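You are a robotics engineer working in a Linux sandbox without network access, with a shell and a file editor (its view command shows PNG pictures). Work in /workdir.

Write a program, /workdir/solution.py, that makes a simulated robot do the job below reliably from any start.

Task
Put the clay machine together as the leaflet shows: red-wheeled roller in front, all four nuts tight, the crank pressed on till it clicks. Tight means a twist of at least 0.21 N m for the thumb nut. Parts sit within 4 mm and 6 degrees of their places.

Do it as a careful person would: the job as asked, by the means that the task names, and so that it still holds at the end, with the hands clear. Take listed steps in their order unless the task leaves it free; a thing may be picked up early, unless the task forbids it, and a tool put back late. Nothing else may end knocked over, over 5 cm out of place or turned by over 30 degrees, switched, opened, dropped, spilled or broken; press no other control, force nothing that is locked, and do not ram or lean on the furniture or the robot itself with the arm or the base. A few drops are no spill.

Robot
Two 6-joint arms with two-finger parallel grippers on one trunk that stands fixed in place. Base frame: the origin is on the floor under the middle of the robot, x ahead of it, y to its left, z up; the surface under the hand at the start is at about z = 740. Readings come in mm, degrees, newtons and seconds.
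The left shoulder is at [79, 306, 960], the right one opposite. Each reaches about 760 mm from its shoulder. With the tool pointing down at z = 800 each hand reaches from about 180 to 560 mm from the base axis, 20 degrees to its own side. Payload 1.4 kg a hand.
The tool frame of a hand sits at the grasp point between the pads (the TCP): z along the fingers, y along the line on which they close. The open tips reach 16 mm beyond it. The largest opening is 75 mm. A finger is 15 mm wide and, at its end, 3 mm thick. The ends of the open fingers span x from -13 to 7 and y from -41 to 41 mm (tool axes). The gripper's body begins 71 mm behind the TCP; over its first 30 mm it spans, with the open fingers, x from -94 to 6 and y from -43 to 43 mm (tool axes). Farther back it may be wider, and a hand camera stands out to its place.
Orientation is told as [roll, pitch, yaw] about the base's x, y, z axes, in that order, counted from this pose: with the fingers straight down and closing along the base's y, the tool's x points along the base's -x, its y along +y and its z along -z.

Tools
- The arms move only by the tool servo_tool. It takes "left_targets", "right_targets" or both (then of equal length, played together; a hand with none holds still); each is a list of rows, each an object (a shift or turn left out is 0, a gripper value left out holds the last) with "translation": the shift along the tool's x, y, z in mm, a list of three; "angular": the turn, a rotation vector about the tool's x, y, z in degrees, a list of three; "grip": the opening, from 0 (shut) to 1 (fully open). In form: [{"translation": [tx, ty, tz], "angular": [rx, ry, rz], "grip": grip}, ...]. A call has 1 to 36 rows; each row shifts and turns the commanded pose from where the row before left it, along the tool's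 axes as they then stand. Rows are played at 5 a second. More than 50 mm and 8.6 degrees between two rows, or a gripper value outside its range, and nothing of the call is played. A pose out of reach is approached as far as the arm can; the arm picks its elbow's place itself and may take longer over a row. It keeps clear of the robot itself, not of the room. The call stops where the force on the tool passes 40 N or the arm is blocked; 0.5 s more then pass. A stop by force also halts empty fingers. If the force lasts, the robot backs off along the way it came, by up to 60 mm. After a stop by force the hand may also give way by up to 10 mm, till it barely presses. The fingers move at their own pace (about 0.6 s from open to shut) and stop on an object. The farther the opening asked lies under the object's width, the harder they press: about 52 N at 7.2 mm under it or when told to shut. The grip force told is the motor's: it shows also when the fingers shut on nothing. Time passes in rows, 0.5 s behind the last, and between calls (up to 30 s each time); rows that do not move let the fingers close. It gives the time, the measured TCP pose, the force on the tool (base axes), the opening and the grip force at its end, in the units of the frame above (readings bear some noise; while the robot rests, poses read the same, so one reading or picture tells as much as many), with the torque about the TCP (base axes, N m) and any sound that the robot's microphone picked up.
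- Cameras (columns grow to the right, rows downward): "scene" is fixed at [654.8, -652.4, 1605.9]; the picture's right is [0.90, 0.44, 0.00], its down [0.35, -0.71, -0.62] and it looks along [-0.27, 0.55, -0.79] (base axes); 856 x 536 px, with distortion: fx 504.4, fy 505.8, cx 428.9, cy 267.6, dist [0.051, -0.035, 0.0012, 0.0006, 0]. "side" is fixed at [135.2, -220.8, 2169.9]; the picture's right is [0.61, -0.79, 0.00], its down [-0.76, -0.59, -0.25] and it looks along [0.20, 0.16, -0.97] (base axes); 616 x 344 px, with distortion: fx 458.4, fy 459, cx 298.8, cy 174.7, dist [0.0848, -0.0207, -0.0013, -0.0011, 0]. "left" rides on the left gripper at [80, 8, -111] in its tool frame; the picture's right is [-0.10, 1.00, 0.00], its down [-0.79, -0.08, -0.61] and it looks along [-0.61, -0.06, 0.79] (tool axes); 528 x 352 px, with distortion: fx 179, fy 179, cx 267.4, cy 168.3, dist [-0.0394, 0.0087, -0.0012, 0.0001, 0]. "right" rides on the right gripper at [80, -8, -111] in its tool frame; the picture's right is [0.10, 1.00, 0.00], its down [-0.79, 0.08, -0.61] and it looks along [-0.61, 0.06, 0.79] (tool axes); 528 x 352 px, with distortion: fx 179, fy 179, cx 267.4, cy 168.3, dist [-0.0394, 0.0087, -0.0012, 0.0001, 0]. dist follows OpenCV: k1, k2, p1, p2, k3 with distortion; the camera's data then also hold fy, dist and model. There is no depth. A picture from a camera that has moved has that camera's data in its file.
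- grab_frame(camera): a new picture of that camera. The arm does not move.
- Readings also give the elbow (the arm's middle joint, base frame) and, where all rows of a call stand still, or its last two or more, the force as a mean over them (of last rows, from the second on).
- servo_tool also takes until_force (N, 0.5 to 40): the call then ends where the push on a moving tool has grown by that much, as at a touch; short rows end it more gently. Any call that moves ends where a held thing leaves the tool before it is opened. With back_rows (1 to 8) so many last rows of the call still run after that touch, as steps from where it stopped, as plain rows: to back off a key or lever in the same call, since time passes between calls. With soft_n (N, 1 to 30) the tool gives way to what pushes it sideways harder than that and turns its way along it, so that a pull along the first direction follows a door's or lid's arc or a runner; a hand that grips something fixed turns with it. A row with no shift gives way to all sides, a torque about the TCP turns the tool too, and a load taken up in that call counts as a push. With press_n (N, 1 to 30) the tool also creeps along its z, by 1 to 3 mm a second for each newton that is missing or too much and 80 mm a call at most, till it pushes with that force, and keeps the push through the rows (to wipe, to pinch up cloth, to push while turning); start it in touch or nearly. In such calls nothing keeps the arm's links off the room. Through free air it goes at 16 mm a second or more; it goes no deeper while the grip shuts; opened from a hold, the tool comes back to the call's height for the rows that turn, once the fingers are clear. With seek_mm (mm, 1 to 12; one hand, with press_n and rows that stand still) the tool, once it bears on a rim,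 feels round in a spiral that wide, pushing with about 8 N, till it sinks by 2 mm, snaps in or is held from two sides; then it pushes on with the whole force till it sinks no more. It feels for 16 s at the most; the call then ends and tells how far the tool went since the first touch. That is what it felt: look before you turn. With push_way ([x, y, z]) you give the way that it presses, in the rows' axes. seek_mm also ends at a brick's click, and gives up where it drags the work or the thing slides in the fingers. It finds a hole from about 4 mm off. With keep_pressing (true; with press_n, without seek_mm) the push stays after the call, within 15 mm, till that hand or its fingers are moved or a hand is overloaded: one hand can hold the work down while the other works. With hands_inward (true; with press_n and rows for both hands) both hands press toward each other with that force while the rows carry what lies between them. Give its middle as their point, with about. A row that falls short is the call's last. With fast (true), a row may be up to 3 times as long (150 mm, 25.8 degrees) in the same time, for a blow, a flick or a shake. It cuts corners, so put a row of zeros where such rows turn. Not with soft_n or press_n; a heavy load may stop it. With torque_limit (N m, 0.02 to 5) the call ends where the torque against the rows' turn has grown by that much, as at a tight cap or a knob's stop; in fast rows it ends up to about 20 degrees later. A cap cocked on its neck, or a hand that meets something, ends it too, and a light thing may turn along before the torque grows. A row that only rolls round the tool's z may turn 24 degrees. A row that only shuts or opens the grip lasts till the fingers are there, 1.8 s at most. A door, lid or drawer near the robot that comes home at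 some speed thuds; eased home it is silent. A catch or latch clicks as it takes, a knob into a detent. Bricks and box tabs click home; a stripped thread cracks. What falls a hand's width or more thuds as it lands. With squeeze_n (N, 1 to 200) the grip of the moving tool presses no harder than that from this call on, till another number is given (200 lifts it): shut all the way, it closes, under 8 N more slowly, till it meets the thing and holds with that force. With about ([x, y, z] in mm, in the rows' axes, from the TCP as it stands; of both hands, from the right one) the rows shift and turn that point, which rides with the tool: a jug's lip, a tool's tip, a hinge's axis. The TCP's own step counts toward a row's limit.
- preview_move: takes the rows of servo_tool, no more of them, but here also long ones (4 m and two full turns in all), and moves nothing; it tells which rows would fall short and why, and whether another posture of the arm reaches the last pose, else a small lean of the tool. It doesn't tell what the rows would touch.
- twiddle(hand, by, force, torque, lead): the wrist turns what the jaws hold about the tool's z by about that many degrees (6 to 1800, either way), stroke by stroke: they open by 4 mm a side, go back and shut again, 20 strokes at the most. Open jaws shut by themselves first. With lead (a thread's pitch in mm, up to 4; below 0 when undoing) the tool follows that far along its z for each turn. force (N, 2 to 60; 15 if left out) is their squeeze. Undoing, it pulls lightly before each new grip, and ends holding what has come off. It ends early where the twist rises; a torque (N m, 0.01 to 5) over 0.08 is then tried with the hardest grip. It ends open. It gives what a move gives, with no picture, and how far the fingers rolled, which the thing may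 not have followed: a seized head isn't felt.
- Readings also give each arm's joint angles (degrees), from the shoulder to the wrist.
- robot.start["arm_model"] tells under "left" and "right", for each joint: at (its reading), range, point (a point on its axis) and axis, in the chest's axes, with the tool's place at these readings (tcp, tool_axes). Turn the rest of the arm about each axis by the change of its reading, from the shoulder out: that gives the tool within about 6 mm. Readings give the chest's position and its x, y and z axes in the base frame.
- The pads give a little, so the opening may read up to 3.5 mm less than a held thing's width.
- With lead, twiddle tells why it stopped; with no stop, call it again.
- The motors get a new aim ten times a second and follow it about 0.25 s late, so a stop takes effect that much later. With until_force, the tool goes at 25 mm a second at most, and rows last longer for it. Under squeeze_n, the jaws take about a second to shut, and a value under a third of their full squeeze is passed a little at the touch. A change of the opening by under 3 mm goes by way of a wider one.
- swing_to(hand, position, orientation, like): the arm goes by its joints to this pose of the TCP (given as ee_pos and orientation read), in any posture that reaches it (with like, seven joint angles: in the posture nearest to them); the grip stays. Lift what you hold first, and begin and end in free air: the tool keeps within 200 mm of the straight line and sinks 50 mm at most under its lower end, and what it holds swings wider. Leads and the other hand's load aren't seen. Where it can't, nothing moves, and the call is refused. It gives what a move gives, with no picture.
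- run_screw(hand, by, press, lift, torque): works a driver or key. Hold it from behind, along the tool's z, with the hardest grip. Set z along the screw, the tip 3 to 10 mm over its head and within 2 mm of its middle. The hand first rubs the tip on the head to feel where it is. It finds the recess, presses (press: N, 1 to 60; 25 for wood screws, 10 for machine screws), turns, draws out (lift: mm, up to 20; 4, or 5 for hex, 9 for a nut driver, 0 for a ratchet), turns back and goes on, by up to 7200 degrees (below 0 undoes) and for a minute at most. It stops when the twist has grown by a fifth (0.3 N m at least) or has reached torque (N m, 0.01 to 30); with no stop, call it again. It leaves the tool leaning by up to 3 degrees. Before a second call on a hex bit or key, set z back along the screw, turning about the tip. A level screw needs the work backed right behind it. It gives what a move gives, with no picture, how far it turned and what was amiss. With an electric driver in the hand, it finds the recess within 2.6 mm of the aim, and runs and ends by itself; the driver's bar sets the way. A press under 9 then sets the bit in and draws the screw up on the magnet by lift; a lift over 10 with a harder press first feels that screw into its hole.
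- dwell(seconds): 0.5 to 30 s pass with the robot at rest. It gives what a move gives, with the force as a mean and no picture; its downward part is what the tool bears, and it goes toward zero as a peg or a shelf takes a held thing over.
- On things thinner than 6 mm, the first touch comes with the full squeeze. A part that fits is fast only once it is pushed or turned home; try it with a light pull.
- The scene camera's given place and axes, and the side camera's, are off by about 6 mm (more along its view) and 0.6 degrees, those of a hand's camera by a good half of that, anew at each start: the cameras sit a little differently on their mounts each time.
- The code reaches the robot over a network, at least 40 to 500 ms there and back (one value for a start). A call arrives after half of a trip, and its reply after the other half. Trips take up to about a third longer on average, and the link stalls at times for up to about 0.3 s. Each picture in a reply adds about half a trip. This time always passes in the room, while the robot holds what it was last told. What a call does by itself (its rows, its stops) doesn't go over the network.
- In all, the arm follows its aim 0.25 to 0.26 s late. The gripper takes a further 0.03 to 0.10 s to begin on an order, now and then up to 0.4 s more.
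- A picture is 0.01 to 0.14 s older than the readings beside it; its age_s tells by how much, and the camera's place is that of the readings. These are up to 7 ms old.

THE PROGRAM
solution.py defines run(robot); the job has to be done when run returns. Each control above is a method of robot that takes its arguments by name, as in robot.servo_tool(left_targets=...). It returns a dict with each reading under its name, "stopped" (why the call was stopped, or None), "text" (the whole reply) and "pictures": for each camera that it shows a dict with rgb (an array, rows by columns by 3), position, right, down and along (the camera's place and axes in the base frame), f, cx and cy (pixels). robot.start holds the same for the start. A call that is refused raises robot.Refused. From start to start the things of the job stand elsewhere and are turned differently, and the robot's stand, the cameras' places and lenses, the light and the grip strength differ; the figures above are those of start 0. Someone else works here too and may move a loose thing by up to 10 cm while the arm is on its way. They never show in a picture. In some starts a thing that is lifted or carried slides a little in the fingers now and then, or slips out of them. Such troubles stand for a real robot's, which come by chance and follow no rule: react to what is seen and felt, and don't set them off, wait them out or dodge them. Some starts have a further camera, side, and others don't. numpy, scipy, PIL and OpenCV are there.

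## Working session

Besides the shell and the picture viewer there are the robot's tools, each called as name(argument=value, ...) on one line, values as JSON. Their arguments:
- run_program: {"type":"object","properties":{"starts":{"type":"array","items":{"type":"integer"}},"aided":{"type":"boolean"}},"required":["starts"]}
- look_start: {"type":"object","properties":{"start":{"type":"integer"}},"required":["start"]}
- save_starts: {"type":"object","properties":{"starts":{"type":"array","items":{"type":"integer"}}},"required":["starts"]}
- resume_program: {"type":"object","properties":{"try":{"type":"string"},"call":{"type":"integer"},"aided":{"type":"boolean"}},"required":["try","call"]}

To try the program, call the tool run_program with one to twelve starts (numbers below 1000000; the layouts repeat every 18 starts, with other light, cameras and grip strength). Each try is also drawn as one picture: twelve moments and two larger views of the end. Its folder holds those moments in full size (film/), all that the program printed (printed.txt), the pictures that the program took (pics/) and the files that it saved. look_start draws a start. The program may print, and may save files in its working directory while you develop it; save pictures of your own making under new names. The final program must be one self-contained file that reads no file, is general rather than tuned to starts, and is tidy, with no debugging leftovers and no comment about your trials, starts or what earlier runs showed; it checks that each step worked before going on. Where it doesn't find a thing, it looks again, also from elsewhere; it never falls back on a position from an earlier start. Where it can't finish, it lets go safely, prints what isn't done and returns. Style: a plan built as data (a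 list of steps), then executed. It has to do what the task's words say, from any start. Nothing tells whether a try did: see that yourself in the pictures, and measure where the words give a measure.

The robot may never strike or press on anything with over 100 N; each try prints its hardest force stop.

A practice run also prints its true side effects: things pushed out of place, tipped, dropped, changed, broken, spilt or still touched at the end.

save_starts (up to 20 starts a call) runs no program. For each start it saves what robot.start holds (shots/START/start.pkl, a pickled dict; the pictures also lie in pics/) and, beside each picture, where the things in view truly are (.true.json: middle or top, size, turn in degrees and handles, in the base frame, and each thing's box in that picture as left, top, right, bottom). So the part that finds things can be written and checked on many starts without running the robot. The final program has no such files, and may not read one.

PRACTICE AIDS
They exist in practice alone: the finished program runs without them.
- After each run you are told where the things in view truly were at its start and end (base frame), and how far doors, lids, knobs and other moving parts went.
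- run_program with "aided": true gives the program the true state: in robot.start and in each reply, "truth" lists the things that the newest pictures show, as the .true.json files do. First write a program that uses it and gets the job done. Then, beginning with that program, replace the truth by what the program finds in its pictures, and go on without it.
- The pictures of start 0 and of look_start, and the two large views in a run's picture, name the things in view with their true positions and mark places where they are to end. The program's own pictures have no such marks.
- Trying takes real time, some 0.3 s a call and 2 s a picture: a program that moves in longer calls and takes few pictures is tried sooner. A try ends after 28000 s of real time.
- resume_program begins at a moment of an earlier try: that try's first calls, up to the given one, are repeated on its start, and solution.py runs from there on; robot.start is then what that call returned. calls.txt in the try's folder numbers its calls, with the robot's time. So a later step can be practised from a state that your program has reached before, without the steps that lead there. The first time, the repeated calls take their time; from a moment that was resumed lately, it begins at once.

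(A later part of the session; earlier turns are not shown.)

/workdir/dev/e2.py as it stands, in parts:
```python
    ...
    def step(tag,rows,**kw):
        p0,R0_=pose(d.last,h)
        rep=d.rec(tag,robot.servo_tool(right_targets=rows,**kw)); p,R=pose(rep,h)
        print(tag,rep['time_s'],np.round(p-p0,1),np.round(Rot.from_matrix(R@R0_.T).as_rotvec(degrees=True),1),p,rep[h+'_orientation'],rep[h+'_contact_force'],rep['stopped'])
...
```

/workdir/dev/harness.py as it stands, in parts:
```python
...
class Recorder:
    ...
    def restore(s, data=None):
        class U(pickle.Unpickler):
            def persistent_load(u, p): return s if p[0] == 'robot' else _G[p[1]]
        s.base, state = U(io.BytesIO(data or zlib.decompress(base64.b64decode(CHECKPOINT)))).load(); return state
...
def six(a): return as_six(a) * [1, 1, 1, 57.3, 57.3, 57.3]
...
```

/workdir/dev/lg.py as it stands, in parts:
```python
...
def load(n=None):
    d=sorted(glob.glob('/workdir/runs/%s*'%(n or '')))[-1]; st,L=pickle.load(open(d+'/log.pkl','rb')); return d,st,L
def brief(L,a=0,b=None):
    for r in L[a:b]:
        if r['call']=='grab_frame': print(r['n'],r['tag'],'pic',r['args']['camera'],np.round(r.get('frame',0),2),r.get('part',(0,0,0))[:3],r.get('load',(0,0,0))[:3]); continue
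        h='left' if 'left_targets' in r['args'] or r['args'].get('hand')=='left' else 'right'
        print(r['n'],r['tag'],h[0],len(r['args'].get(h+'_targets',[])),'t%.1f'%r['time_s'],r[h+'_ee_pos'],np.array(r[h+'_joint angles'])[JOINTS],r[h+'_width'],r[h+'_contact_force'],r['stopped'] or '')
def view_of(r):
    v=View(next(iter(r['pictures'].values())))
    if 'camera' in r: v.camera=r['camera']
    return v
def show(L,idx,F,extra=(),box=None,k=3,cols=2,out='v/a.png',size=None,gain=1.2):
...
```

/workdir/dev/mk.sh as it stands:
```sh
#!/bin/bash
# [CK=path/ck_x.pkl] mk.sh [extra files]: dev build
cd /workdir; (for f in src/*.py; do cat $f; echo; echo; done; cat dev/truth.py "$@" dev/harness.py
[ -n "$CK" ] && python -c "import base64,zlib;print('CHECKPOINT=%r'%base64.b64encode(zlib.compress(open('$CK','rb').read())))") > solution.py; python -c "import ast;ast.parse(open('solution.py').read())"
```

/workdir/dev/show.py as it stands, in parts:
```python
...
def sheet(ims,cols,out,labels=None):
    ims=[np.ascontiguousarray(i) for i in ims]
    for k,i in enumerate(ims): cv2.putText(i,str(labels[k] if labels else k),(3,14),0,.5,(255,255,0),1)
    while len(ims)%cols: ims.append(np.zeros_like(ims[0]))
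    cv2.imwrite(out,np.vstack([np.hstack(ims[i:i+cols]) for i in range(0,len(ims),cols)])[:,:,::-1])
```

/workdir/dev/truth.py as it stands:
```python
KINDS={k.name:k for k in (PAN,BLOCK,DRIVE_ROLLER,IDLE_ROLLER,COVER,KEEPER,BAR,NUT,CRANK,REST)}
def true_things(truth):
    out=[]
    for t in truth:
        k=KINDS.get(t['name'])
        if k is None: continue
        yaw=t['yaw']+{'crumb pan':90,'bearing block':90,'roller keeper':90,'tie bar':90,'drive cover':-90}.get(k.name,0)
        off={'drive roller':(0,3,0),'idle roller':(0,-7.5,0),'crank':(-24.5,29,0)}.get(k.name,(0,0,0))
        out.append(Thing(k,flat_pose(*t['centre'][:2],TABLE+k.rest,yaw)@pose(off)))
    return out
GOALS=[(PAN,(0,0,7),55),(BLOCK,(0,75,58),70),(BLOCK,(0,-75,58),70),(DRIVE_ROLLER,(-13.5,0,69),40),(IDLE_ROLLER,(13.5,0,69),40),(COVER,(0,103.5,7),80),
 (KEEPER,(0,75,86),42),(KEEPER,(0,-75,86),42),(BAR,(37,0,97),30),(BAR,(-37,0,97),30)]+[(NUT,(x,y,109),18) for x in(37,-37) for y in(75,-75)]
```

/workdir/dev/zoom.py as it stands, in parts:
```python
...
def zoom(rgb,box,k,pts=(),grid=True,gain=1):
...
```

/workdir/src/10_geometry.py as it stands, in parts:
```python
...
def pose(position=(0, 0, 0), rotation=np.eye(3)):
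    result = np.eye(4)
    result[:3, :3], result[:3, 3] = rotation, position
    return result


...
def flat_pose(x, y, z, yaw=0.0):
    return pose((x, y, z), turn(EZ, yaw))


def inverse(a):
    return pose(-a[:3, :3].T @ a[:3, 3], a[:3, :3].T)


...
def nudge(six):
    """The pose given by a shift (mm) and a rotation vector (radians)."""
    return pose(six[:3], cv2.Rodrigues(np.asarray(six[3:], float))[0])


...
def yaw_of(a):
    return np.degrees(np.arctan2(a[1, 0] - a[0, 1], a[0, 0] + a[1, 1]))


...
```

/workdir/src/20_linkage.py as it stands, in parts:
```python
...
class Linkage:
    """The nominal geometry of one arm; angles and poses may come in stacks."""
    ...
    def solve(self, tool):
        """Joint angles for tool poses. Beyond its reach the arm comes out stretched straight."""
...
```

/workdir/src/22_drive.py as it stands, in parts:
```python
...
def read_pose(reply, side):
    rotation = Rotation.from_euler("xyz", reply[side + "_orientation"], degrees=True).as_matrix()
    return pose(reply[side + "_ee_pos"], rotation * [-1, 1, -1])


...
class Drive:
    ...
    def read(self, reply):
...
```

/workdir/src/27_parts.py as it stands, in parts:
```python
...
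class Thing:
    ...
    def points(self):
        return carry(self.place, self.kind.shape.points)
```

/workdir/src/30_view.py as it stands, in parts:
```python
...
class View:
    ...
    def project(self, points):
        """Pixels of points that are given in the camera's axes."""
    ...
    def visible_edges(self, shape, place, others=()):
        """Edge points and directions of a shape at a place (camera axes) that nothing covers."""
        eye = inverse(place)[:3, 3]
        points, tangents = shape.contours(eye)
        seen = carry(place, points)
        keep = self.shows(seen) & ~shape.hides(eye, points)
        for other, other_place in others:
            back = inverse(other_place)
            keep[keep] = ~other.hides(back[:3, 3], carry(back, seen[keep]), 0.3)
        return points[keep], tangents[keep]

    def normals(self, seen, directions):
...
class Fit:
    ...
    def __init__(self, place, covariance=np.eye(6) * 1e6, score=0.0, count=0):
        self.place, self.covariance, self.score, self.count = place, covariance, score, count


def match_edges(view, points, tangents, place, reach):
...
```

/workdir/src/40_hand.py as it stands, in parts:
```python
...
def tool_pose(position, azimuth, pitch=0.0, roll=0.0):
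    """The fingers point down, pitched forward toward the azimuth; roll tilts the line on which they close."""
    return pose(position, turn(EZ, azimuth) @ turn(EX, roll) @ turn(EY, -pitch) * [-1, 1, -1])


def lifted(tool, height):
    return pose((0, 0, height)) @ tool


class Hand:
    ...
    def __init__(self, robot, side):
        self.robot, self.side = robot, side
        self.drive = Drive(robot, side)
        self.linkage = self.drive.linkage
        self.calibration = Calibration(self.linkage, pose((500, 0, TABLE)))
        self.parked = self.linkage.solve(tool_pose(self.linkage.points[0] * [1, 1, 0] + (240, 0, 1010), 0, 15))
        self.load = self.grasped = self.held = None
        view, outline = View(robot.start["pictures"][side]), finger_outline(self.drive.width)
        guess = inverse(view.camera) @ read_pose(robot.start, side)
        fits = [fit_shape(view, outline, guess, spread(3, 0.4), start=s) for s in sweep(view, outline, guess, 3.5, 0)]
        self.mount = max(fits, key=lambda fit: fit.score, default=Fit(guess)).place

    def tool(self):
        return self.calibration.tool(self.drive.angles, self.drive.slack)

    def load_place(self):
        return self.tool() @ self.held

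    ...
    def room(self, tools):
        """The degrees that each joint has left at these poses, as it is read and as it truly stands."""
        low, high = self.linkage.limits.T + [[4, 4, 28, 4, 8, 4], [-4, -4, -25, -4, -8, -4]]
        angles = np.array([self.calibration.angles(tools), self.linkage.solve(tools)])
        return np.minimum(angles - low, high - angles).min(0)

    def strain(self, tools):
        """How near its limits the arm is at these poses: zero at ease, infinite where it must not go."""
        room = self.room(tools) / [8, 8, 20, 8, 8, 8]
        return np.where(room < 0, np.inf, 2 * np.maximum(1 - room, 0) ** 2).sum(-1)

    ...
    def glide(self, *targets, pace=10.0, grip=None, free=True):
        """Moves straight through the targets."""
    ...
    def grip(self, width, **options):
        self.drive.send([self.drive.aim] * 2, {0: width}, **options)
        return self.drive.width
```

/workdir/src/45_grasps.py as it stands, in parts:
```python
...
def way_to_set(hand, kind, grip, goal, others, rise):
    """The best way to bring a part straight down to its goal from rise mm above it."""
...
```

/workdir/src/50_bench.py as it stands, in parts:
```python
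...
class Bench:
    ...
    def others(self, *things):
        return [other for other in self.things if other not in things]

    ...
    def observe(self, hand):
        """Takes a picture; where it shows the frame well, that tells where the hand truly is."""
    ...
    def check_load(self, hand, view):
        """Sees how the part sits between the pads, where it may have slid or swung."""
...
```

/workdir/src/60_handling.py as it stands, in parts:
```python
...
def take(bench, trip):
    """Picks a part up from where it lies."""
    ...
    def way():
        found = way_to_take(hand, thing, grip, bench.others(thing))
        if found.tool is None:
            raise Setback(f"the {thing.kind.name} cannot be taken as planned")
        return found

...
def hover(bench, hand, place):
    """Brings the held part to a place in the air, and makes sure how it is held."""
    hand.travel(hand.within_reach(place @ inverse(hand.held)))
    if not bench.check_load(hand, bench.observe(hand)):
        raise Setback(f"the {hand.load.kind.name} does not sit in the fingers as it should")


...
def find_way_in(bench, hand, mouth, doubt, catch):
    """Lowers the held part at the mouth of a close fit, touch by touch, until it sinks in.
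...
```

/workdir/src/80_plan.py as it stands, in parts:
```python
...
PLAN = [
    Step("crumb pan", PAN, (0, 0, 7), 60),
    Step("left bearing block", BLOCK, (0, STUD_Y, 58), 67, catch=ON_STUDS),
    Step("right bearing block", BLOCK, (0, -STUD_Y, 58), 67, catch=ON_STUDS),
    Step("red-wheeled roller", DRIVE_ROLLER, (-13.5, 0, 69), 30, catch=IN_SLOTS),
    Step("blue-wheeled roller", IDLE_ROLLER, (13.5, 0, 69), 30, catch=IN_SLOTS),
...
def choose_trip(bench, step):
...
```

run_program(starts=[16], aided=true)

```text
start 16: the program crashed; ended at 81 s after 24 calls; force stops 0; side effects: none; picture: runs/016_start16/film.png
truly, at the start (base frame, mm): crumb pan middle [295.0, -232.0, 750.0], turned -85.0 degrees; bearing block middle [508.0, 368.0, 754.0], turned 144.0 degrees; roller keeper middle [622.0, 191.0, 752.0], turned -20.0 degrees; tie bar middle [412.0, -242.0, 746.0], turned 106.0 degrees; bearing block middle [421.0, 257.0, 754.0], turned -111.0 degrees; roller keeper middle [688.0, 333.0, 752.0], turned -1.0 degrees; tie bar middle [500.0, -272.0, 746.0], turned 81.0 degrees; drive roller middle [296.0, -41.0, 760.0], turned -13.0 degrees; idle roller middle [357.0, -44.0, 760.0], turned -13.0 degrees; drive cover middle [393.0, 382.0, 791.0], turned 53.0 degrees; crank middle [578.0, -194.0, 750.0], turned -8.0 degrees; thumb nut middle [387.0, 187.0, 748.0], turned -62.0 degrees; thumb nut middle [357.0, 115.0, 748.0], turned 4.0 degrees; thumb nut middle [504.0, 228.0, 748.0], turned 23.0 degrees; thumb nut middle [559.0, 152.0, 748.0], turned -59.0 degrees; roller rest middle [327.0, -44.0, 747.0], turned -103.0 degrees
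truly, at the end (base frame, mm): crumb pan middle [295.0, -232.0, 750.0], turned -85.0 degrees; bearing block middle [508.0, 368.0, 754.0], turned 144.0 degrees; roller keeper middle [622.0, 191.0, 752.0], turned -20.0 degrees; tie bar middle [412.0, -242.0, 746.0], turned 106.0 degrees; bearing block middle [421.0, 257.0, 754.0], turned -111.0 degrees; roller keeper middle [688.0, 333.0, 752.0], turned -1.0 degrees; tie bar middle [500.0, -272.0, 746.0], turned 81.0 degrees; drive roller middle [296.0, -41.0, 760.0], turned -13.0 degrees; idle roller middle [357.0, -44.0, 760.0], turned -13.0 degrees; drive cover middle [393.0, 382.0, 791.0], turned 53.0 degrees; crank middle [578.0, -194.0, 750.0], turned -8.0 degrees; thumb nut middle [387.0, 187.0, 748.0], turned -62.0 degrees; thumb nut middle [357.0, 115.0, 748.0], turned 4.0 degrees; thumb nut middle [504.0, 228.0, 748.0], turned 23.0 degrees; thumb nut middle [559.0, 152.0, 748.0], turned -59.0 degrees; roller rest middle [327.0, -44.0, 747.0], turned -103.0 degrees
checkpoint 0 call 22
crumb pan left cost 0.7 az -90 pitch 30.0 [0. 0. 5.] None
Traceback (most recent call last):
  File "solution.py", line 1439, in run
    try: _run(rec)
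         ~~~~^^^^^
  File "solution.py", line 1397, in run
    try: carry_out(b,step)
         ~~~~~~~~~^^^^^^^^
  File "solution.py", line 1369, in carry_out
    take(bench, trip)
    ~~~~^^^^^^^^^^^^^
  File "solution.py", line 1210, in take
    hand.travel(hand.within_reach(lifted(way().tool, 75)), grip=way().opening)
    ~~~~~~~~~~~^^^^^^^^^^^^^^^^^^^^^^^^^^^^^^^^^^^^^^^^^^^^^^^^^^^^^^^^^^^^^^^
  File "solution.py", line 896, in travel
    self.glide(*corners, target, pace=25, grip=grip)
    ~~~~~~~~~~^^^^^^^^^^^^^^^^^^^^^^^^^^^^^^^^^^^^^^
  File "solution.py", line 888, in glide
    raise Setback(f"the {self.side} arm was stopped ({self.drive.reply['stopped']})")
<run_path>.Setback: the left arm was stopped (None)
```

```bash
cd /workdir && python -c "
exec(open('dev/lg.py').read()); d,st,L=load(); brief(L,20); print(L[-1]['text'][:600])
A=Linkage(st,'left'); T=read_pose(st,'left')
for r in L:
    for x in r['args'].get('left_targets',[]):
        T=T@nudge(np.r_[x['translation'],np.radians(x['angular'])])
        if r is L[-1]: print(A.solve(T),T[:3,3])
"
```

```text
21 bear r 31 t67.3 [503.5, 24.2, 964.1] [ 34.7  42.9  52.9  59.2 100.1  84.2] 75.1 [3.8, 3.1, 1.8] 
22 bear pic right [   0.64 1212.  ] (0, 0, 0) (0, 0, 0)
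23 bear r 20 t74.8 [298.2, -299.9, 1012.6] [  0.  -11.8 107.   69.   89.9  -0.1] 75.1 [-2.8, 1.2, -0.8] 
24 take crumb pan l 33 t80.8 [300.5, -206.8, 927.4] [ 63.2  49.7  48.7  50.4  81.  -15.9] 74.8 [-0.4, 1.1, 2.4] 
time_s: 80.8
left_ee_pos: [300.5, -206.8, 927.4]
left_orientation: [0.9, -32.4, -81.9]
left_contact_force: [-0.4, 1.1, 2.4]
left_ft_torque: [-0.08, 0.07, 0.05]
left_width: 74.8
left_grip_force: 0.1
left_joint angles: [63.2, 49.7, 0.0, 48.7, 50.4, 81.0, -15.9]
left_elbow: [158.4, 103.1, 1131.4]
left hand out of reach, approached as far as the arm can: row 26 (row 26: the arm would meet the other arm; short by 10.0 mm and 1.0 degrees)
right_ee_pos: [298.3, -305.8, 1012.5]
right_orientation: [-1.4, -15.7, 0.3]
right_contact_force: [-1.0, -1.4, -0.7]
right_ft_torque: [0.01, -0.05, 0.03]
right_widt
[  1.   -11.78 107.33  68.05  89.94   0.29] [ 301.25  295.43 1011.47]
[  2.72 -13.54 107.82  67.56  90.07   1.89] [ 299.72  287.37 1016.15]
[  5.48 -13.85 108.51  66.74  91.19   2.74] [ 299.83  278.36 1014.42]
[  9.14 -14.07 109.28  65.6   91.51   3.86] [ 299.84  262.85 1012.14]
[ 13.57 -14.04 110.01  64.13  91.93   5.15] [ 299.9   243.81 1009.4 ]
[ 18.54 -10.6  110.53  62.34  92.41   6.48] [301.99 220.98 994.05]
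[ 23.82  -9.61 110.74  60.24  92.91   7.68] [301.89 195.98 990.15]
[ 29.16  -8.   108.81  57.86  93.35   8.58] [307.77 165.35 994.62]
[ 34.32  -5.73 108.06  55.29  93.67   9.01] [307.44 135.61 990.13]
[ 39.12  -2.85 106.72  52.64  93.8    8.9 ] [307.03 104.51 985.38]
[ 43.44   0.59 104.74  50.02  93.68   6.09] [307.48  73.85 980.44]
[ 47.24   4.47 102.12  47.59  91.51   4.86] [303.25  37.81 975.31]
[50.52  8.7  98.84 45.46 90.86  3.17] [302.54   5.58 970.25]
[53.3  13.16 94.95 43.75 89.96  1.12] [301.82 -26.19 965.25]
[55.64 17.78 90.48 42.54 88.85 -1.18] [301.11 -57.04 960.41]
[57.57 22.46 85.48 41.88 87.59 -3.6 ] [300.42 -86.51 955.78]
[59.17 27.14 80.04 41.78 86.23 -6.04] [ 299.77 -114.17  951.46]
[60.46 31.74 74.25 43.95 84.84 -8.41] [ 295.76 -133.57  944.91]
[ 61.5   36.19  68.27  44.89  83.5  -10.61] [ 295.34 -156.25  941.33]
[ 62.31  40.37  62.28  46.21  82.26 -12.56] [ 294.96 -175.78  938.27]
[ 62.93  44.14  56.59  47.77  81.2  -14.19] [ 294.64 -191.75  935.79]
[ 63.36  47.26  51.67  49.32  80.38 -15.43] [ 294.4  -203.69  933.96]
[ 63.62  49.41  48.18  50.52  79.86 -16.21] [ 294.24 -211.18  932.82]
[ 63.71  50.2   46.87  50.98  79.67 -16.49] [ 294.19 -213.77  932.43]
[ 63.67  50.57  49.11  48.76  79.77 -16.46] [ 295.07 -214.07  919.11]
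[ 63.69  51.64  50.25  47.61  81.61 -16.47] [ 299.51 -211.46  903.54]
[ 63.72  53.38  51.29  46.27  81.69 -16.49] [ 299.13 -210.77  882.8 ]
[ 63.75  55.63  51.76  45.12  81.77 -16.51] [ 298.74 -210.06  860.24]
[ 63.78  58.01  49.89  44.35  81.85 -16.53] [ 301.75 -216.26  849.14]
[ 63.8   59.94  49.4   43.97  81.91 -16.54] [ 301.61 -216.05  833.89]
[ 63.8   60.73  49.12  43.87  81.93 -16.55] [ 301.56 -215.97  827.97]
[ 63.8   60.73  49.12  43.87  81.93 -16.55] [ 301.56 -215.97  827.97]
[ 63.4   59.23  49.98  44.74  81.04 -15.49] [ 300.23 -211.81  836.7 ]
```

```bash
cd /workdir && python - <<'E'
p='/workdir/src/40_hand.py'; s=open(p).read()
s=s.replace('''        self.parked = self.linkage.solve(tool_pose(self.linkage.points[0] * [1, 1, 0] + (240, 0, 1010), 0, 15))
''','''        self.parked = np.array([-45, -12, 107, 69, 90, 0.0])
''')
s=s.replace('''        low, high = self.linkage.limits.T + [[4, 4, 28, 4, 8, 4], [-4, -4, -25, -4, -8, -4]]
''','''        low, high = self.linkage.limits.T + [[4, 4, 28, 4, 8, 4], [-98, -4, -25, -4, -8, -4]]
''').replace("room = self.room(tools) / [8, 8, 20, 8, 8, 8]","room = self.room(tools) / [32, 8, 20, 8, 8, 8]")
open(p,'w').write(s)
E
dev/mk.sh dev/x3.py
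```

```text
(no output)
```

run_program(starts=[16], aided=true)

```text
start 16: the program crashed; ended at 340 s after 119 calls; force stops 0; side effects: mac cover is still touched; picture: runs/017_start16/film.png
truly, at the start (base frame, mm): crumb pan middle [295.0, -232.0, 750.0], turned -85.0 degrees; bearing block middle [508.0, 368.0, 754.0], turned 144.0 degrees; roller keeper middle [622.0, 191.0, 752.0], turned -20.0 degrees; tie bar middle [412.0, -242.0, 746.0], turned 106.0 degrees; bearing block middle [421.0, 257.0, 754.0], turned -111.0 degrees; roller keeper middle [688.0, 333.0, 752.0], turned -1.0 degrees; tie bar middle [500.0, -272.0, 746.0], turned 81.0 degrees; drive roller middle [296.0, -41.0, 760.0], turned -13.0 degrees; idle roller middle [357.0, -44.0, 760.0], turned -13.0 degrees; drive cover middle [393.0, 382.0, 791.0], turned 53.0 degrees; crank middle [578.0, -194.0, 750.0], turned -8.0 degrees; thumb nut middle [387.0, 187.0, 748.0], turned -62.0 degrees; thumb nut middle [357.0, 115.0, 748.0], turned 4.0 degrees; thumb nut middle [504.0, 228.0, 748.0], turned 23.0 degrees; thumb nut middle [559.0, 152.0, 748.0], turned -59.0 degrees; roller rest middle [327.0, -44.0, 747.0], turned -103.0 degrees
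truly, at the end (base frame, mm): crumb pan middle [511.0, -8.0, 761.0], turned -92.0 degrees; bearing block middle [511.0, -86.0, 814.0], turned 90.0 degrees; roller keeper middle [622.0, 191.0, 752.0], turned -20.0 degrees; tie bar middle [412.0, -242.0, 746.0], turned 106.0 degrees; bearing block middle [511.0, 65.0, 814.0], turned -90.0 degrees; roller keeper middle [688.0, 333.0, 752.0], turned -1.0 degrees; tie bar middle [500.0, -272.0, 746.0], turned 81.0 degrees; drive roller middle [497.0, -16.0, 812.0], turned 0.0 degrees; idle roller middle [525.0, -4.0, 812.0], turned 180.0 degrees; drive cover middle [507.0, 98.0, 900.0], turned 90.0 degrees; crank middle [578.0, -194.0, 750.0], turned -8.0 degrees; thumb nut middle [387.0, 187.0, 748.0], turned -62.0 degrees; thumb nut middle [357.0, 115.0, 748.0], turned 4.0 degrees; thumb nut middle [504.0, 228.0, 748.0], turned 23.0 degrees; thumb nut middle [559.0, 152.0, 748.0], turned -59.0 degrees; roller rest middle [327.0, -44.0, 747.0], turned -103.0 degrees
  3.86  0.03  2.35 -0.23]
   seat 0 [-0.74 -0.26  3.06  0.02  2.33 -0.19]
   seen 0.63 331 [-1.9  -2.11  5.04  1.33  3.41 -1.4 ] cpu 7
checkpoint 1 call 39
left bearing block left cost 0.2 az 0 pitch 22.5 [0. 0. 4.] None
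   touch [0. 0.] [ 1.56 -1.54  1.68] -0.3486724087837558
   touch [0. 0.] [ 0.13  0.45 -7.34] 0.2579823463752575
   seat 0 [ 1.12  1.13 45.75 -0.29 -1.8  -0.18]
   seat 0 [ 1.05  0.68 45.27 -0.44 -2.21 -0.16]
   seat 0 [ 0.81  0.51 44.79 -0.34 -2.4  -0.13]
   seen 0.71 237 [ 0.31  0.34  0.57 -0.69 -0.06 -0.59] cpu 7
checkpoint 2 call 58
right bearing block left cost 1.9 az 0 pitch 45.0 [0. 0. 4.] None
   touch [0. 0.] [ 1.82 -0.31 -6.45] 0.05423153783004864
   seat 0 [ 5.33 -0.47 43.54 -0.24 -2.39  0.64]
   seat 0 [ 6.36 -0.83 41.79 -0.03 -2.87  0.69]
   seat 0 [ 7.2  -0.76 40.06  0.58 -3.82  0.93]
   seen 0.44 94 [ 0.18 -0.49  0.43  0.06 -0.18  0.18] cpu 4
checkpoint 3 call 76
red-wheeled roller right cost 1.3 az 90 pitch 22.5 [ 0.  0. -8.] None
   touch [0. 0.] [ 1.51  1.83 -3.48] 0.11842508804758722
   touch [0. 0.] [-1.26  0.76 -9.35] 0.11595922434943873
   seat 0 [-0.42  1.51  1.07  0.21 -0.41 -0.09]
   seen 0.71 154 [-0.57  1.17 -2.35  0.9   0.03  0.  ] cpu 5
checkpoint 4 call 93
blue-wheeled roller right cost 1.2 az 90 pitch 30.0 [ 0.  0. -7.] None
   touch [0. 0.] [ 2.08  0.34 -4.52] -0.15996764804313557
   seat 12 [ 2.23 -0.62 23.2   0.17 -2.5  -0.24]
   seat 12 [ 0.61  2.    6.85  0.55 -1.81  0.18]
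   seen 0.70 141 [ 0.78  1.44 -1.05  0.8  -0.   -0.17] cpu 4
checkpoint 5 call 109
drive cover left cost 0.4 az 0 pitch 22.5 [ 0.  2. 88.] None
Traceback (most recent call last):
  File "solution.py", line 1439, in run
    try: _run(rec)
         ~~~~^^^^^
  File "solution.py", line 1397, in run
    try: carry_out(b,step)
         ~~~~~~~~~^^^^^^^^
  File "solution.py", line 1371, in carry_out
    return step.fit(bench, trip, step)
           ~~~~~~~~^^^^^^^^^^^^^^^^^^^
  File "solution.py", line 1305, in set_in
    hover(bench, hand, lifted(goal, step.entry + 20))
    ~~~~~^^^^^^^^^^^^^^^^^^^^^^^^^^^^^^^^^^^^^^^^^^^^
  File "solution.py", line 1252, in hover
    raise Setback(f"the {hand.load.kind.name} does not sit in the fingers as it should")
<run_path>.Setback: the drive cover does not sit in the fingers as it should
```

```bash
cd /workdir && python -c "
exec(open('dev/lg.py').read()); d,st,L=load()
for r in L:
    if 'load' in r: print(r['n'],r['load'][0],'%.2f'%r['load'][1],r['load'][2],r['load'][4]*[1,1,1,57,57,57],r['load'][5],'%.2f'%r['load'][6],r['load'][7]*[1,1,1,57,57,57],np.round(r['frame'],2))
    if 'miss' in r: print(r['n'],r['tag'],r['miss'])
print([r['n'] for r in L if r['call']=='grab_frame'][-32:])
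F=flat_pose(510,-17.62,740)
show(L,[39,76,99+3,109,114,119],F,box=(130,0,400,200),k=2,cols=3)
"
```

```text
28 take crumb pan [-0.35  0.39 -0.56]
32 crumb pan 0.42 323 [ 0. -0.  0. -0. -0. -0.] True 0.42 [ 0. -0.  0. -0. -0. -0.] [  0.59 384.  ]
45 take bearing block [ 0.06  0.53 -0.3 ]
49 bearing block 0.68 128 [ 0.44  0.26  0.64 -0.29 -0.28  0.02] False 0.70 [ 0.12  0.25  1.13 -0.43 -0.51 -0.01] [   0.63 1084.  ]
63 take bearing block [0.53 0.51 0.22]
68 bearing block 0.69 132 [ 0. -0.  0.  0. -0. -0.] True 0.69 [ 0. -0.  0.  0. -0. -0.] [  0.6 373. ]
82 take drive roller [ 0.74 -0.77  0.51]
86 drive roller 0.51 177 [ 0.42  0.1   1.13  0.02 -0.08  0.14] False 0.54 [ 0.2   0.18  2.13 -0.12 -0.4   0.19] [  0.39 254.  ]
98 take idle roller [ 0.25 -0.03  0.83]
102 idle roller 0.59 168 [ 0.86  0.22  1.05 -0.03 -0.19  0.2 ] False 0.61 [ 0.69  0.28  1.67 -0.2  -0.28  0.29] [  0.61 271.  ]
115 take drive cover [1.11 1.01 0.1 ]
119 drive cover 0.22 197 [-0.01 -0.02 -0.3  -0.17  0.75 -0.02] False 0.28 [-12.11   0.18   8.59  -1.62   9.74   1.1 ] [  0.5 618. ]
[5, 7, 9, 11, 14, 16, 18, 20, 22, 25, 27, 32, 39, 42, 44, 49, 58, 60, 62, 68, 76, 79, 81, 86, 93, 95, 97, 102, 109, 112, 114, 119]
```

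View /workdir/v/a.png

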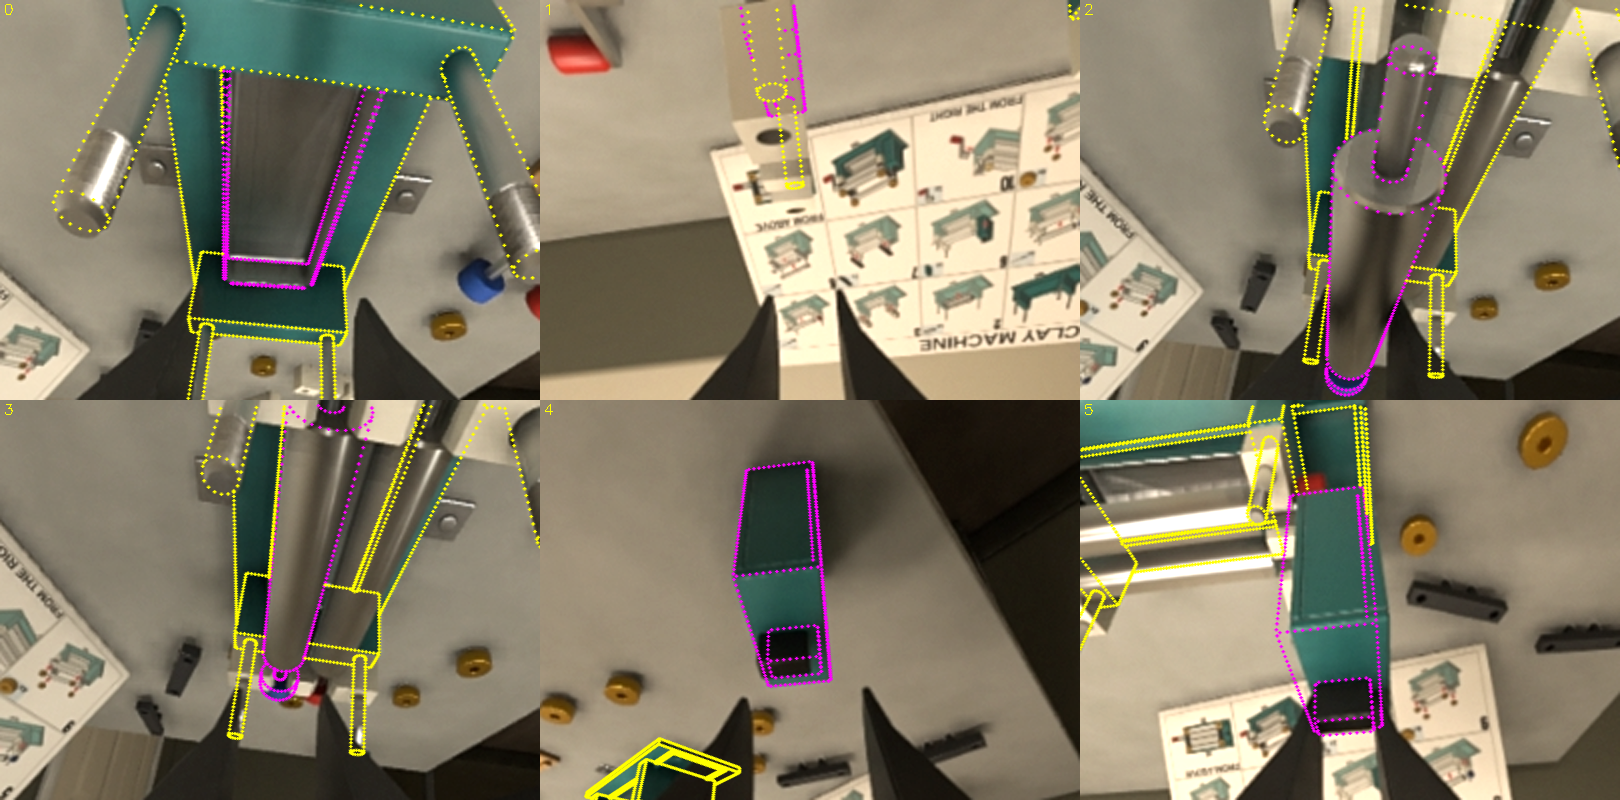

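```bash
cd /workdir && cat > dev/x4.py <<'E'
def run(robot):
    b,i=robot.restore(); step=PLAN[i]; trip=choose_trip(b,step); take(b,trip); h=trip.hand; d=h.drive
    seat=b.frame.place@pose(step.seat); way=way_to_set(h,step.kind,trip.grip,seat,b.others(trip.thing),step.entry+12); goal=way.tool@inverse(trip.grip.tool)
    hover(b,h,lifted(goal,step.entry+20)); print(six(h.held@trip.grip.tool))
    def at(): return six(inverse(seat)@h.load_place()@flat_pose(0,0,0,yaw_of(seat)-yaw_of(goal)))
    for rep in range(3):
        find_way_in(b,h,lifted(goal,step.entry),step.doubt,step.catch); g=goal.copy(); g[:2,3]=h.load_place()[:2,3]; print('in',at())
        for z in (52,46,40,34,28,16,4) if rep<2 else (40,20,0):
            h.glide(lifted(g,z)@inverse(h.held),pace=4,free=False); print(z,at(),d.force,d.torque)
            if at()[2]>z+14: break
        b.check_load(h,b.observe(h)); print(robot.log[-1]['load'][7]*[1,1,1,57,57,57])
        h.glide(lifted(g,step.entry+15)@inverse(h.held),pace=5,free=False); print('out',at())
E
CK=runs/017_start16/ck_2.pkl dev/mk.sh dev/x4.py
```

```text
(no output)
```

resume_program(try="runs/017_start16", call=58)

```text
start 16: the program ran to its end; ended at 245 s after 30 calls; force stops 0; side effects: mac block is still touched; picture: runs/018_start16/film.png
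truly, at the start (base frame, mm): crumb pan middle [295.0, -232.0, 750.0], turned -85.0 degrees; bearing block middle [508.0, 368.0, 754.0], turned 144.0 degrees; roller keeper middle [622.0, 191.0, 752.0], turned -20.0 degrees; tie bar middle [412.0, -242.0, 746.0], turned 106.0 degrees; bearing block middle [421.0, 257.0, 754.0], turned -111.0 degrees; roller keeper middle [688.0, 333.0, 752.0], turned -1.0 degrees; tie bar middle [500.0, -272.0, 746.0], turned 81.0 degrees; drive roller middle [296.0, -41.0, 760.0], turned -13.0 degrees; idle roller middle [357.0, -44.0, 760.0], turned -13.0 degrees; drive cover middle [393.0, 382.0, 791.0], turned 53.0 degrees; crank middle [578.0, -194.0, 750.0], turned -8.0 degrees; thumb nut middle [387.0, 187.0, 748.0], turned -62.0 degrees; thumb nut middle [357.0, 115.0, 748.0], turned 4.0 degrees; thumb nut middle [504.0, 228.0, 748.0], turned 23.0 degrees; thumb nut middle [559.0, 152.0, 748.0], turned -59.0 degrees; roller rest middle [327.0, -44.0, 747.0], turned -103.0 degrees
truly, at the end (base frame, mm): crumb pan middle [512.0, -8.0, 761.0], turned -93.0 degrees; bearing block middle [508.0, -86.0, 872.0], turned 90.0 degrees; roller keeper middle [622.0, 191.0, 752.0], turned -20.0 degrees; tie bar middle [412.0, -242.0, 746.0], turned 106.0 degrees; bearing block middle [510.0, 65.0, 814.0], turned -90.0 degrees; roller keeper middle [688.0, 333.0, 752.0], turned -1.0 degrees; tie bar middle [500.0, -272.0, 746.0], turned 81.0 degrees; drive roller middle [296.0, -41.0, 760.0], turned -13.0 degrees; idle roller middle [357.0, -44.0, 760.0], turned -13.0 degrees; drive cover middle [393.0, 382.0, 791.0], turned 53.0 degrees; crank middle [578.0, -194.0, 750.0], turned -8.0 degrees; thumb nut middle [387.0, 187.0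, 748.0], turned -62.0 degrees; thumb nut middle [357.0, 115.0, 748.0], turned 4.0 degrees; thumb nut middle [504.0, 228.0, 748.0], turned 23.0 degrees; thumb nut middle [559.0, 152.0, 748.0], turned -59.0 degrees; roller rest middle [327.0, -44.0, 747.0], turned -103.0 degrees
[3.41 0.14 5.51 0.58 8.17 0.2 ]
in [ 0.84 -0.76 59.66  0.1  -0.24 -0.04]
52 [ 1.24 -0.64 54.07  0.18  0.05 -0.06] [ 2.2 -3.4  0. ] [0.07 0.09 0.01]
46 [ 1.29 -0.84 53.11  0.11 -0.01  0.04] [ 0.2 -1.8  2.1] [-0.1   0.1  -0.03]
40 [ 1.1  -1.1  51.99  0.11 -0.19 -0.05] [-3.8  4.3  1.7] [-0.12  0.13 -0.12]
34 [ 2.36 -0.21 50.76  0.19 -0.77  0.33] [-0.5 -0.5  3.5] [-0.16  0.27  0.  ]
[-0.46 -0.02  0.13 -0.07 -0.14 -0.14]
out [ 0.4  -0.36 75.19  0.41  0.36 -0.11]
in [ 0.19 -0.86 59.14 -0.47 -0.4  -0.29]
52 [ 0.8  -1.21 54.02 -0.34 -0.22  0.14] [-4.1  5.6 -2. ] [-0.09 -0.04  0.  ]
46 [ 0.83 -1.42 53.22 -0.18 -0.32 -0.08] [-3.4  3.1  0.4] [0.01 0.03 0.01]
40 [ 1.17 -1.69 52.27 -0.34 -0.43 -0.03] [-0.3 -0.1  1.9] [ 0.09  0.21 -0.03]
34 [ 1.75 -1.79 50.99 -0.4  -0.54 -0.02] [-2.3  0.4  2.4] [0.06 0.2  0.  ]
[-0.27  0.04 -0.32  0.2  -0.15  0.07]
out [-0.71 -0.9  74.88  0.21  0.53  0.04]
in [ 0.68 -0.34 59.57  0.29 -0.3  -0.06]
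40 [ 1.42 -1.12 51.75  0.08 -0.41  0.  ] [0.3 0.3 2.3] [-0.13  0.13 -0.07]
20 [ 3.28 -0.41 48.11 -0.08 -1.41  0.5 ] [-3.   2.1  6.6] [-0.12  0.5  -0.12]
[ 0. -0.  0. -0. -0.  0.]
out [-1.84 -2.05 57.04 -0.17  2.78 -0.59]
```

```bash
cd /workdir && python -c "
exec(open('dev/lg.py').read()); d,st,L=load(); brief(L,0,11)
for r in L:
    if 'load' in r: print(r['n'],r['load'][0],'%.2f'%r['load'][1],r['load'][2],r['load'][4]*[1,1,1,57,57,57],r['load'][5],'%.2f'%r['load'][6],r['load'][7]*[1,1,1,57,57,57],np.round(r['frame'],2),r['moved']*[1,1,1,57,57,57])
    if 'part' in r: print(r['n'],six(r['part'][3]))
F=flat_pose(510,-17.62,740)
show(L,[62,68,[r['n'] for r in L if 'load' in r][1]],F,box=(170,0,350,200),k=3,cols=3)
"
```

```text
59 take bearing block l 24 t180.1 [505.0, 369.9, 830.6] [  0.5  31.  106.8  14.5 127.1  48.3] 42.1 [0.0, 0.3, -0.5] 
60 take bearing block pic left [0. 0.] ('bearing block', np.float64(0.5699862101078775), 244) (0, 0, 0)
61 take bearing block l 12 t183.8 [509.8, 362.3, 785.1] [  1.5  37.7 108.3   6.2 127.1  48.5] 42.1 [1.0, 0.4, -0.4] 
62 take bearing block pic left [0. 0.] ('bearing block', np.float64(0.5890525317672809), 250) (0, 0, 0)
63 take bearing block l 9 t186.8 [510.8, 363.4, 756.9] [  1.3  42.1 109.1   0.5 126.8  47.6] 42.1 [0.7, 0.1, -0.1] 
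64 take bearing block l 2 t188.0 [510.9, 363.0, 757.1] [  1.4  42.1 109.1   0.5 126.9  47.6] 17.2 [1.6, -0.6, 0.4] 
65 take bearing block l 9 t190.4 [510.1, 363.8, 802.8] [  1.3  35.  108.2   8.3 126.8  47.6] 17.2 [-1.0, 0.2, -1.5] 
66 take bearing block l 33 t197.6 [505.1, -83.5, 904.4] [ 47.2  55.   47.8  44.6 122.8  39.9] 17.2 [-3.9, 4.3, 1.8] 
67 take bearing block l 1 t198.4 [506.8, -81.5, 904.9] [ 47.   55.   47.8  44.6 122.8  40. ] 17.2 [0.7, -0.8, 0.5] 
68 take bearing block pic left [  0.6 372. ] (0, 0, 0) ('bearing block', np.float64(0.7075177265480111), 133)
69 take bearing block l 14 t202.5 [505.4, -83.2, 884.9] [ 49.1  50.   66.   24.4 129.7  38.1] 17.2 [-0.4, 1.8, -0.3] 
60 [ 510.39  361.1   738.37    0.31   -0.05 -126.47]
62 [ 511.43  361.85  738.98    0.84   -0.57 -126.83]
68 bearing block 0.71 133 [ 0. -0.  0.  0. -0.  0.] True 0.71 [ 0. -0.  0.  0. -0.  0.] [  0.6 372. ] [ 0.08 -0.25  0.65  0.08  0.06  0.04]
74 bearing block 0.73 132 [-0.29 -0.02 -0.09 -0.06 -0.11 -0.09] False 0.73 [-0.46 -0.02  0.13 -0.07 -0.14 -0.14] [  0.6 280. ] [ 0.03 -0.22  0.23 -0.03  0.01 -0.02]
82 bearing block 0.73 131 [-0.3   0.03 -0.25  0.17 -0.13  0.04] False 0.73 [-0.27  0.04 -0.32  0.2  -0.15  0.07] [  0.61 283.  ] [ 0.05  0.23  0.04 -0.01 -0.02 -0.02]
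87 bearing block 0.74 58 [ 0. -0.  0. -0. -0.  0.] True 0.74 [ 0. -0.  0. -0. -0.  0.] [  0.63 248.  ] [-0.05 -0.16  0.08 -0.03  0.    0.01]
```

View /workdir/v/a.png

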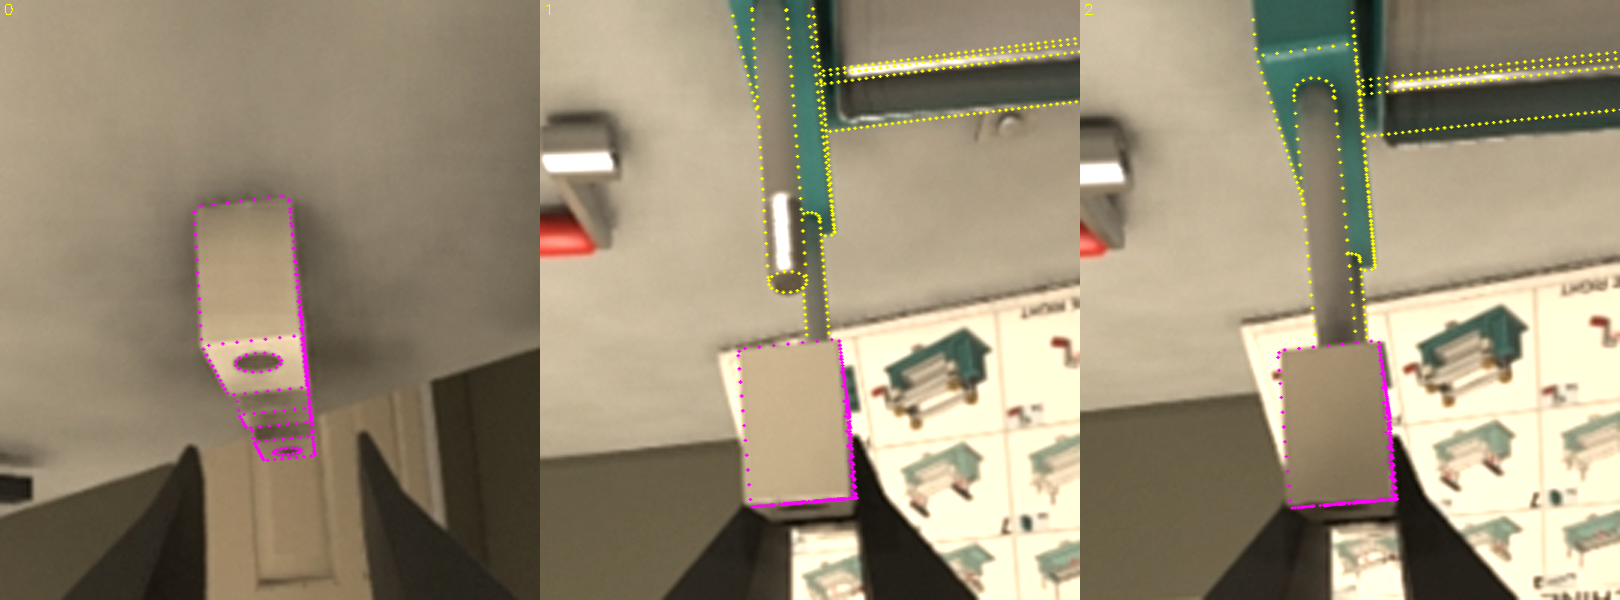

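```bash
cd /workdir && python - <<'E'
p='/workdir/src/30_view.py'; s=open(p).read()
s=s.replace('''        return points[keep], tangents[keep]
''','''        cells = np.floor(self.project(seen[keep]) / 1.6) @ (1, 4096)
        apart = np.flatnonzero(keep)[np.sort(np.unique(cells, return_index=True)[1])]
        return points[apart], tangents[apart]
''')
s=s.replace('''        self.place, self.covariance, self.score, self.count = place, covariance, score, count
''','''        self.place, self.covariance, self.score, self.count = place, covariance, score, count
        self.support = (score - 0.2) * count
''')
open(p,'w').write(s)
E
grep -n "def cover" -A12 dev/shapes0.py; grep -n "def pan" -A10 dev/shapes0.py; python -c "
exec(open('dev/lg.py').read()); d,st,L=load('017'); brief(L,109,119); brief(L,24,32)
R={r['n']:r for r in L}
sheet([zoom(view_of(R[n]).rgb,b,4,[],grid=False,gain=1.6) for n,b in ((112,(200,0,350,130)),(114,(200,20,350,150)),(119,(190,50,340,180)),(25,(170,0,350,156)),(27,(170,10,350,166)),(32,(170,30,350,186)))],3,'v/a.png')
"
```

```text
49:def cover_shape(p):
50-    t=3;a,b,h=p['a'],p['b'],p['h']
51-    s=Shape().box((-a,a),(-b,b),(h-t,h)).box((-a,a),(b-t,b),(0,h-t)).box((-p['ka'],p['ka']),(p['ky']-p['kb'],p['ky']+p['kb']),(h,103))
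52-    for j in(-1,1): s.box((j*a,j*(a-t)),(-b,b-t),(0,h-t))
53-    return s.finish()
54-CP=dict(a=33,b=16.5,h=88,ka=6,kb=10,ky=0)
55-def crank_shape(p):
56-    s=Shape().rod(1,-p['hl'],0,(0,0),p['hr']).rod(1,-58,-p['a1'],(0,p['arm']),p['gr'])
57-    s.box((0,p['arm']+p['tip']),(-p['a1'],-p['a0']),(-p['aw'],p['aw'])).ring(1,0,(0,0),p['hole'])
58-    return s.finish()
59-RP=dict(hl=28,hr=10.5,a1=29,a0=23,arm=50,gr=9.5,aw=7,tip=4,hole=4.5)
43:def pan_shape(p):
44-    a,b,t=p['a'],p['b'],1.2
45-    s=Shape().box((-a+t,a-t),(-b+t,b-t),(0,t))
46-    for j in(-1,1): s.box((j*a,j*(a-t)),(-b+5,b-5),(0,p['h'])).box((-a+5,a-5),(j*b,j*(b-t)),(0,p['h']))
47-    return s.finish()
48-PP=dict(a=27.5,b=62.5,h=20)
49-def cover_shape(p):
50-    t=3;a,b,h=p['a'],p['b'],p['h']
51-    s=Shape().box((-a,a),(-b,b),(h-t,h)).box((-a,a),(b-t,b),(0,h-t)).box((-p['ka'],p['ka']),(p['ky']-p['kb'],p['ky']+p['kb']),(h,103))
52-    for j in(-1,1): s.box((j*a,j*(a-t)),(-b,b-t),(0,h-t))
53-    return s.finish()
110 set idle roller r 31 t318.1 [227.8, -467.9, 1011.5] [-45.2 -11.3 106.8  69.5  89.5  -0.9] 31.0 [0.3, -1.3, 0.0] 
111 take drive cover l 22 t323.1 [392.1, 389.8, 914.4] [-17.6  13.7 103.3  52.6  73.5 -49.8] 45.3 [0.0, -0.1, -0.5] 
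112 take drive cover pic left [  0.51 597.  ] ('drive cover', np.float64(0.5651987753002654), 308) (0, 0, 0)
113 take drive cover l 12 t326.7 [393.9, 384.2, 868.1] [-16.4  16.6 110.7  41.7  74.3 -48.1] 45.3 [2.2, 0.8, -0.9] 
114 take drive cover pic left [  0.5 521. ] ('drive cover', np.float64(0.5712567031139587), 309) (0, 0, 0)
115 take drive cover l 9 t329.4 [393.0, 382.6, 840.1] [-16.4  19.1 114.5  35.4  73.7 -48.1] 45.3 [0.8, 0.9, -0.5] 
116 take drive cover l 2 t330.8 [392.9, 382.7, 840.2] [-16.5  19.1 114.5  35.4  73.7 -48.1] 21.3 [0.9, -0.3, -0.4] 
117 take drive cover l 9 t333.2 [392.8, 383.1, 887.4] [-16.6  14.5 108.7  45.4  73.7 -48.1] 21.3 [0.9, 1.2, -0.9] 
118 set drive cover l 29 t339.7 [508.5, 98.3, 950.6] [ 25.8  44.   50.3  67.3 101.5  27.4] 21.3 [0.1, 0.2, -0.7] 
119 set drive cover pic left [  0.5 618. ] (0, 0, 0) ('drive cover', np.float64(0.21524585066091242), 197)
25 take crumb pan pic right [  0.61 885.  ] ('crumb pan', np.float64(0.5685199076579336), 418) (0, 0, 0)
26 take crumb pan r 12 t85.8 [290.6, -232.9, 796.3] [ 10.6   8.6 140.8  28.6  67.4 -83.2] 75.1 [1.9, 0.3, -0.7] 
27 take crumb pan pic right [  0.6 689. ] ('crumb pan', np.float64(0.5948426366972414), 453) (0, 0, 0)
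28 take crumb pan r 9 t89.3 [291.2, -233.4, 767.5] [ 10.4  14.8 142.7  20.4  67.4 -82.1] 75.1 [2.3, 0.4, -0.8] 
29 take crumb pan r 2 t90.5 [291.7, -233.5, 767.7] [ 10.4  14.7 142.7  20.4  67.4 -82.1] 55.5 [3.2, -0.1, -0.6] 
30 take crumb pan r 9 t92.9 [292.8, -232.5, 813.7] [ 10.6   5.1 139.6  32.2  67.4 -82.1] 55.5 [-1.5, 0.5, -1.5] 
31 set crumb pan r 31 t99.8 [504.9, -2.5, 862.5] [ 31.7  51.5  57.8  50.3  72.1 -49.1] 55.1 [5.1, 1.7, -0.4] 
32 set crumb pan pic right [  0.59 384.  ] (0, 0, 0) ('crumb pan', np.float64(0.4232910479360311), 323)Traceback (most recent call last):
  File "<string>", line 4, in <module>
    sheet([zoom(view_of(R[n]).rgb,b,4,[],grid=False,gain=1.6) for n,b in ((112,(200,0,350,130)),(114,(200,20,350,150)),(119,(190,50,340,180)),(25,(170,0,350,156)),(27,(170,10,350,166)),(32,(170,30,350,186)))],3,'v/a.png')
    ~~~~~^^^^^^^^^^^^^^^^^^^^^^^^^^^^^^^^^^^^^^^^^^^^^^^^^^^^^^^^^^^^^^^^^^^^^^^^^^^^^^^^^^^^^^^^^^^^^^^^^^^^^^^^^^^^^^^^^^^^^^^^^^^^^^^^^^^^^^^^^^^^^^^^^^^^^^^^^^^^^^^^^^^^^^^^^^^^^^^^^^^^^^^^^^^^^^^^^^^^^^^^^^^^^^^^^^^^
  File "/workdir/dev/show.py", line 8, in sheet
    cv2.imwrite(out,np.vstack([np.hstack(ims[i:i+cols]) for i in range(0,len(ims),cols)])[:,:,::-1])
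                    ~~~~~~~~~^^^^^^^^^^^^^^^^^^^^^^^^^^^^^^^^^^^^^^^^^^^^^^^^^^^^^^^^^^^^
    return _nx.concatenate(arrs, 0, dtype=dtype, casting=casting)
           ~~~~~~~~~~~~~~~^^^^^^^^^^^^^^^^^^^^^^^^^^^^^^^^^^^^^^^
ValueError: all the input array dimensions except for the concatenation axis must match exactly, but along dimension 1, the array at index 0 has size 1800 and the array at index 1 has size 2160
```

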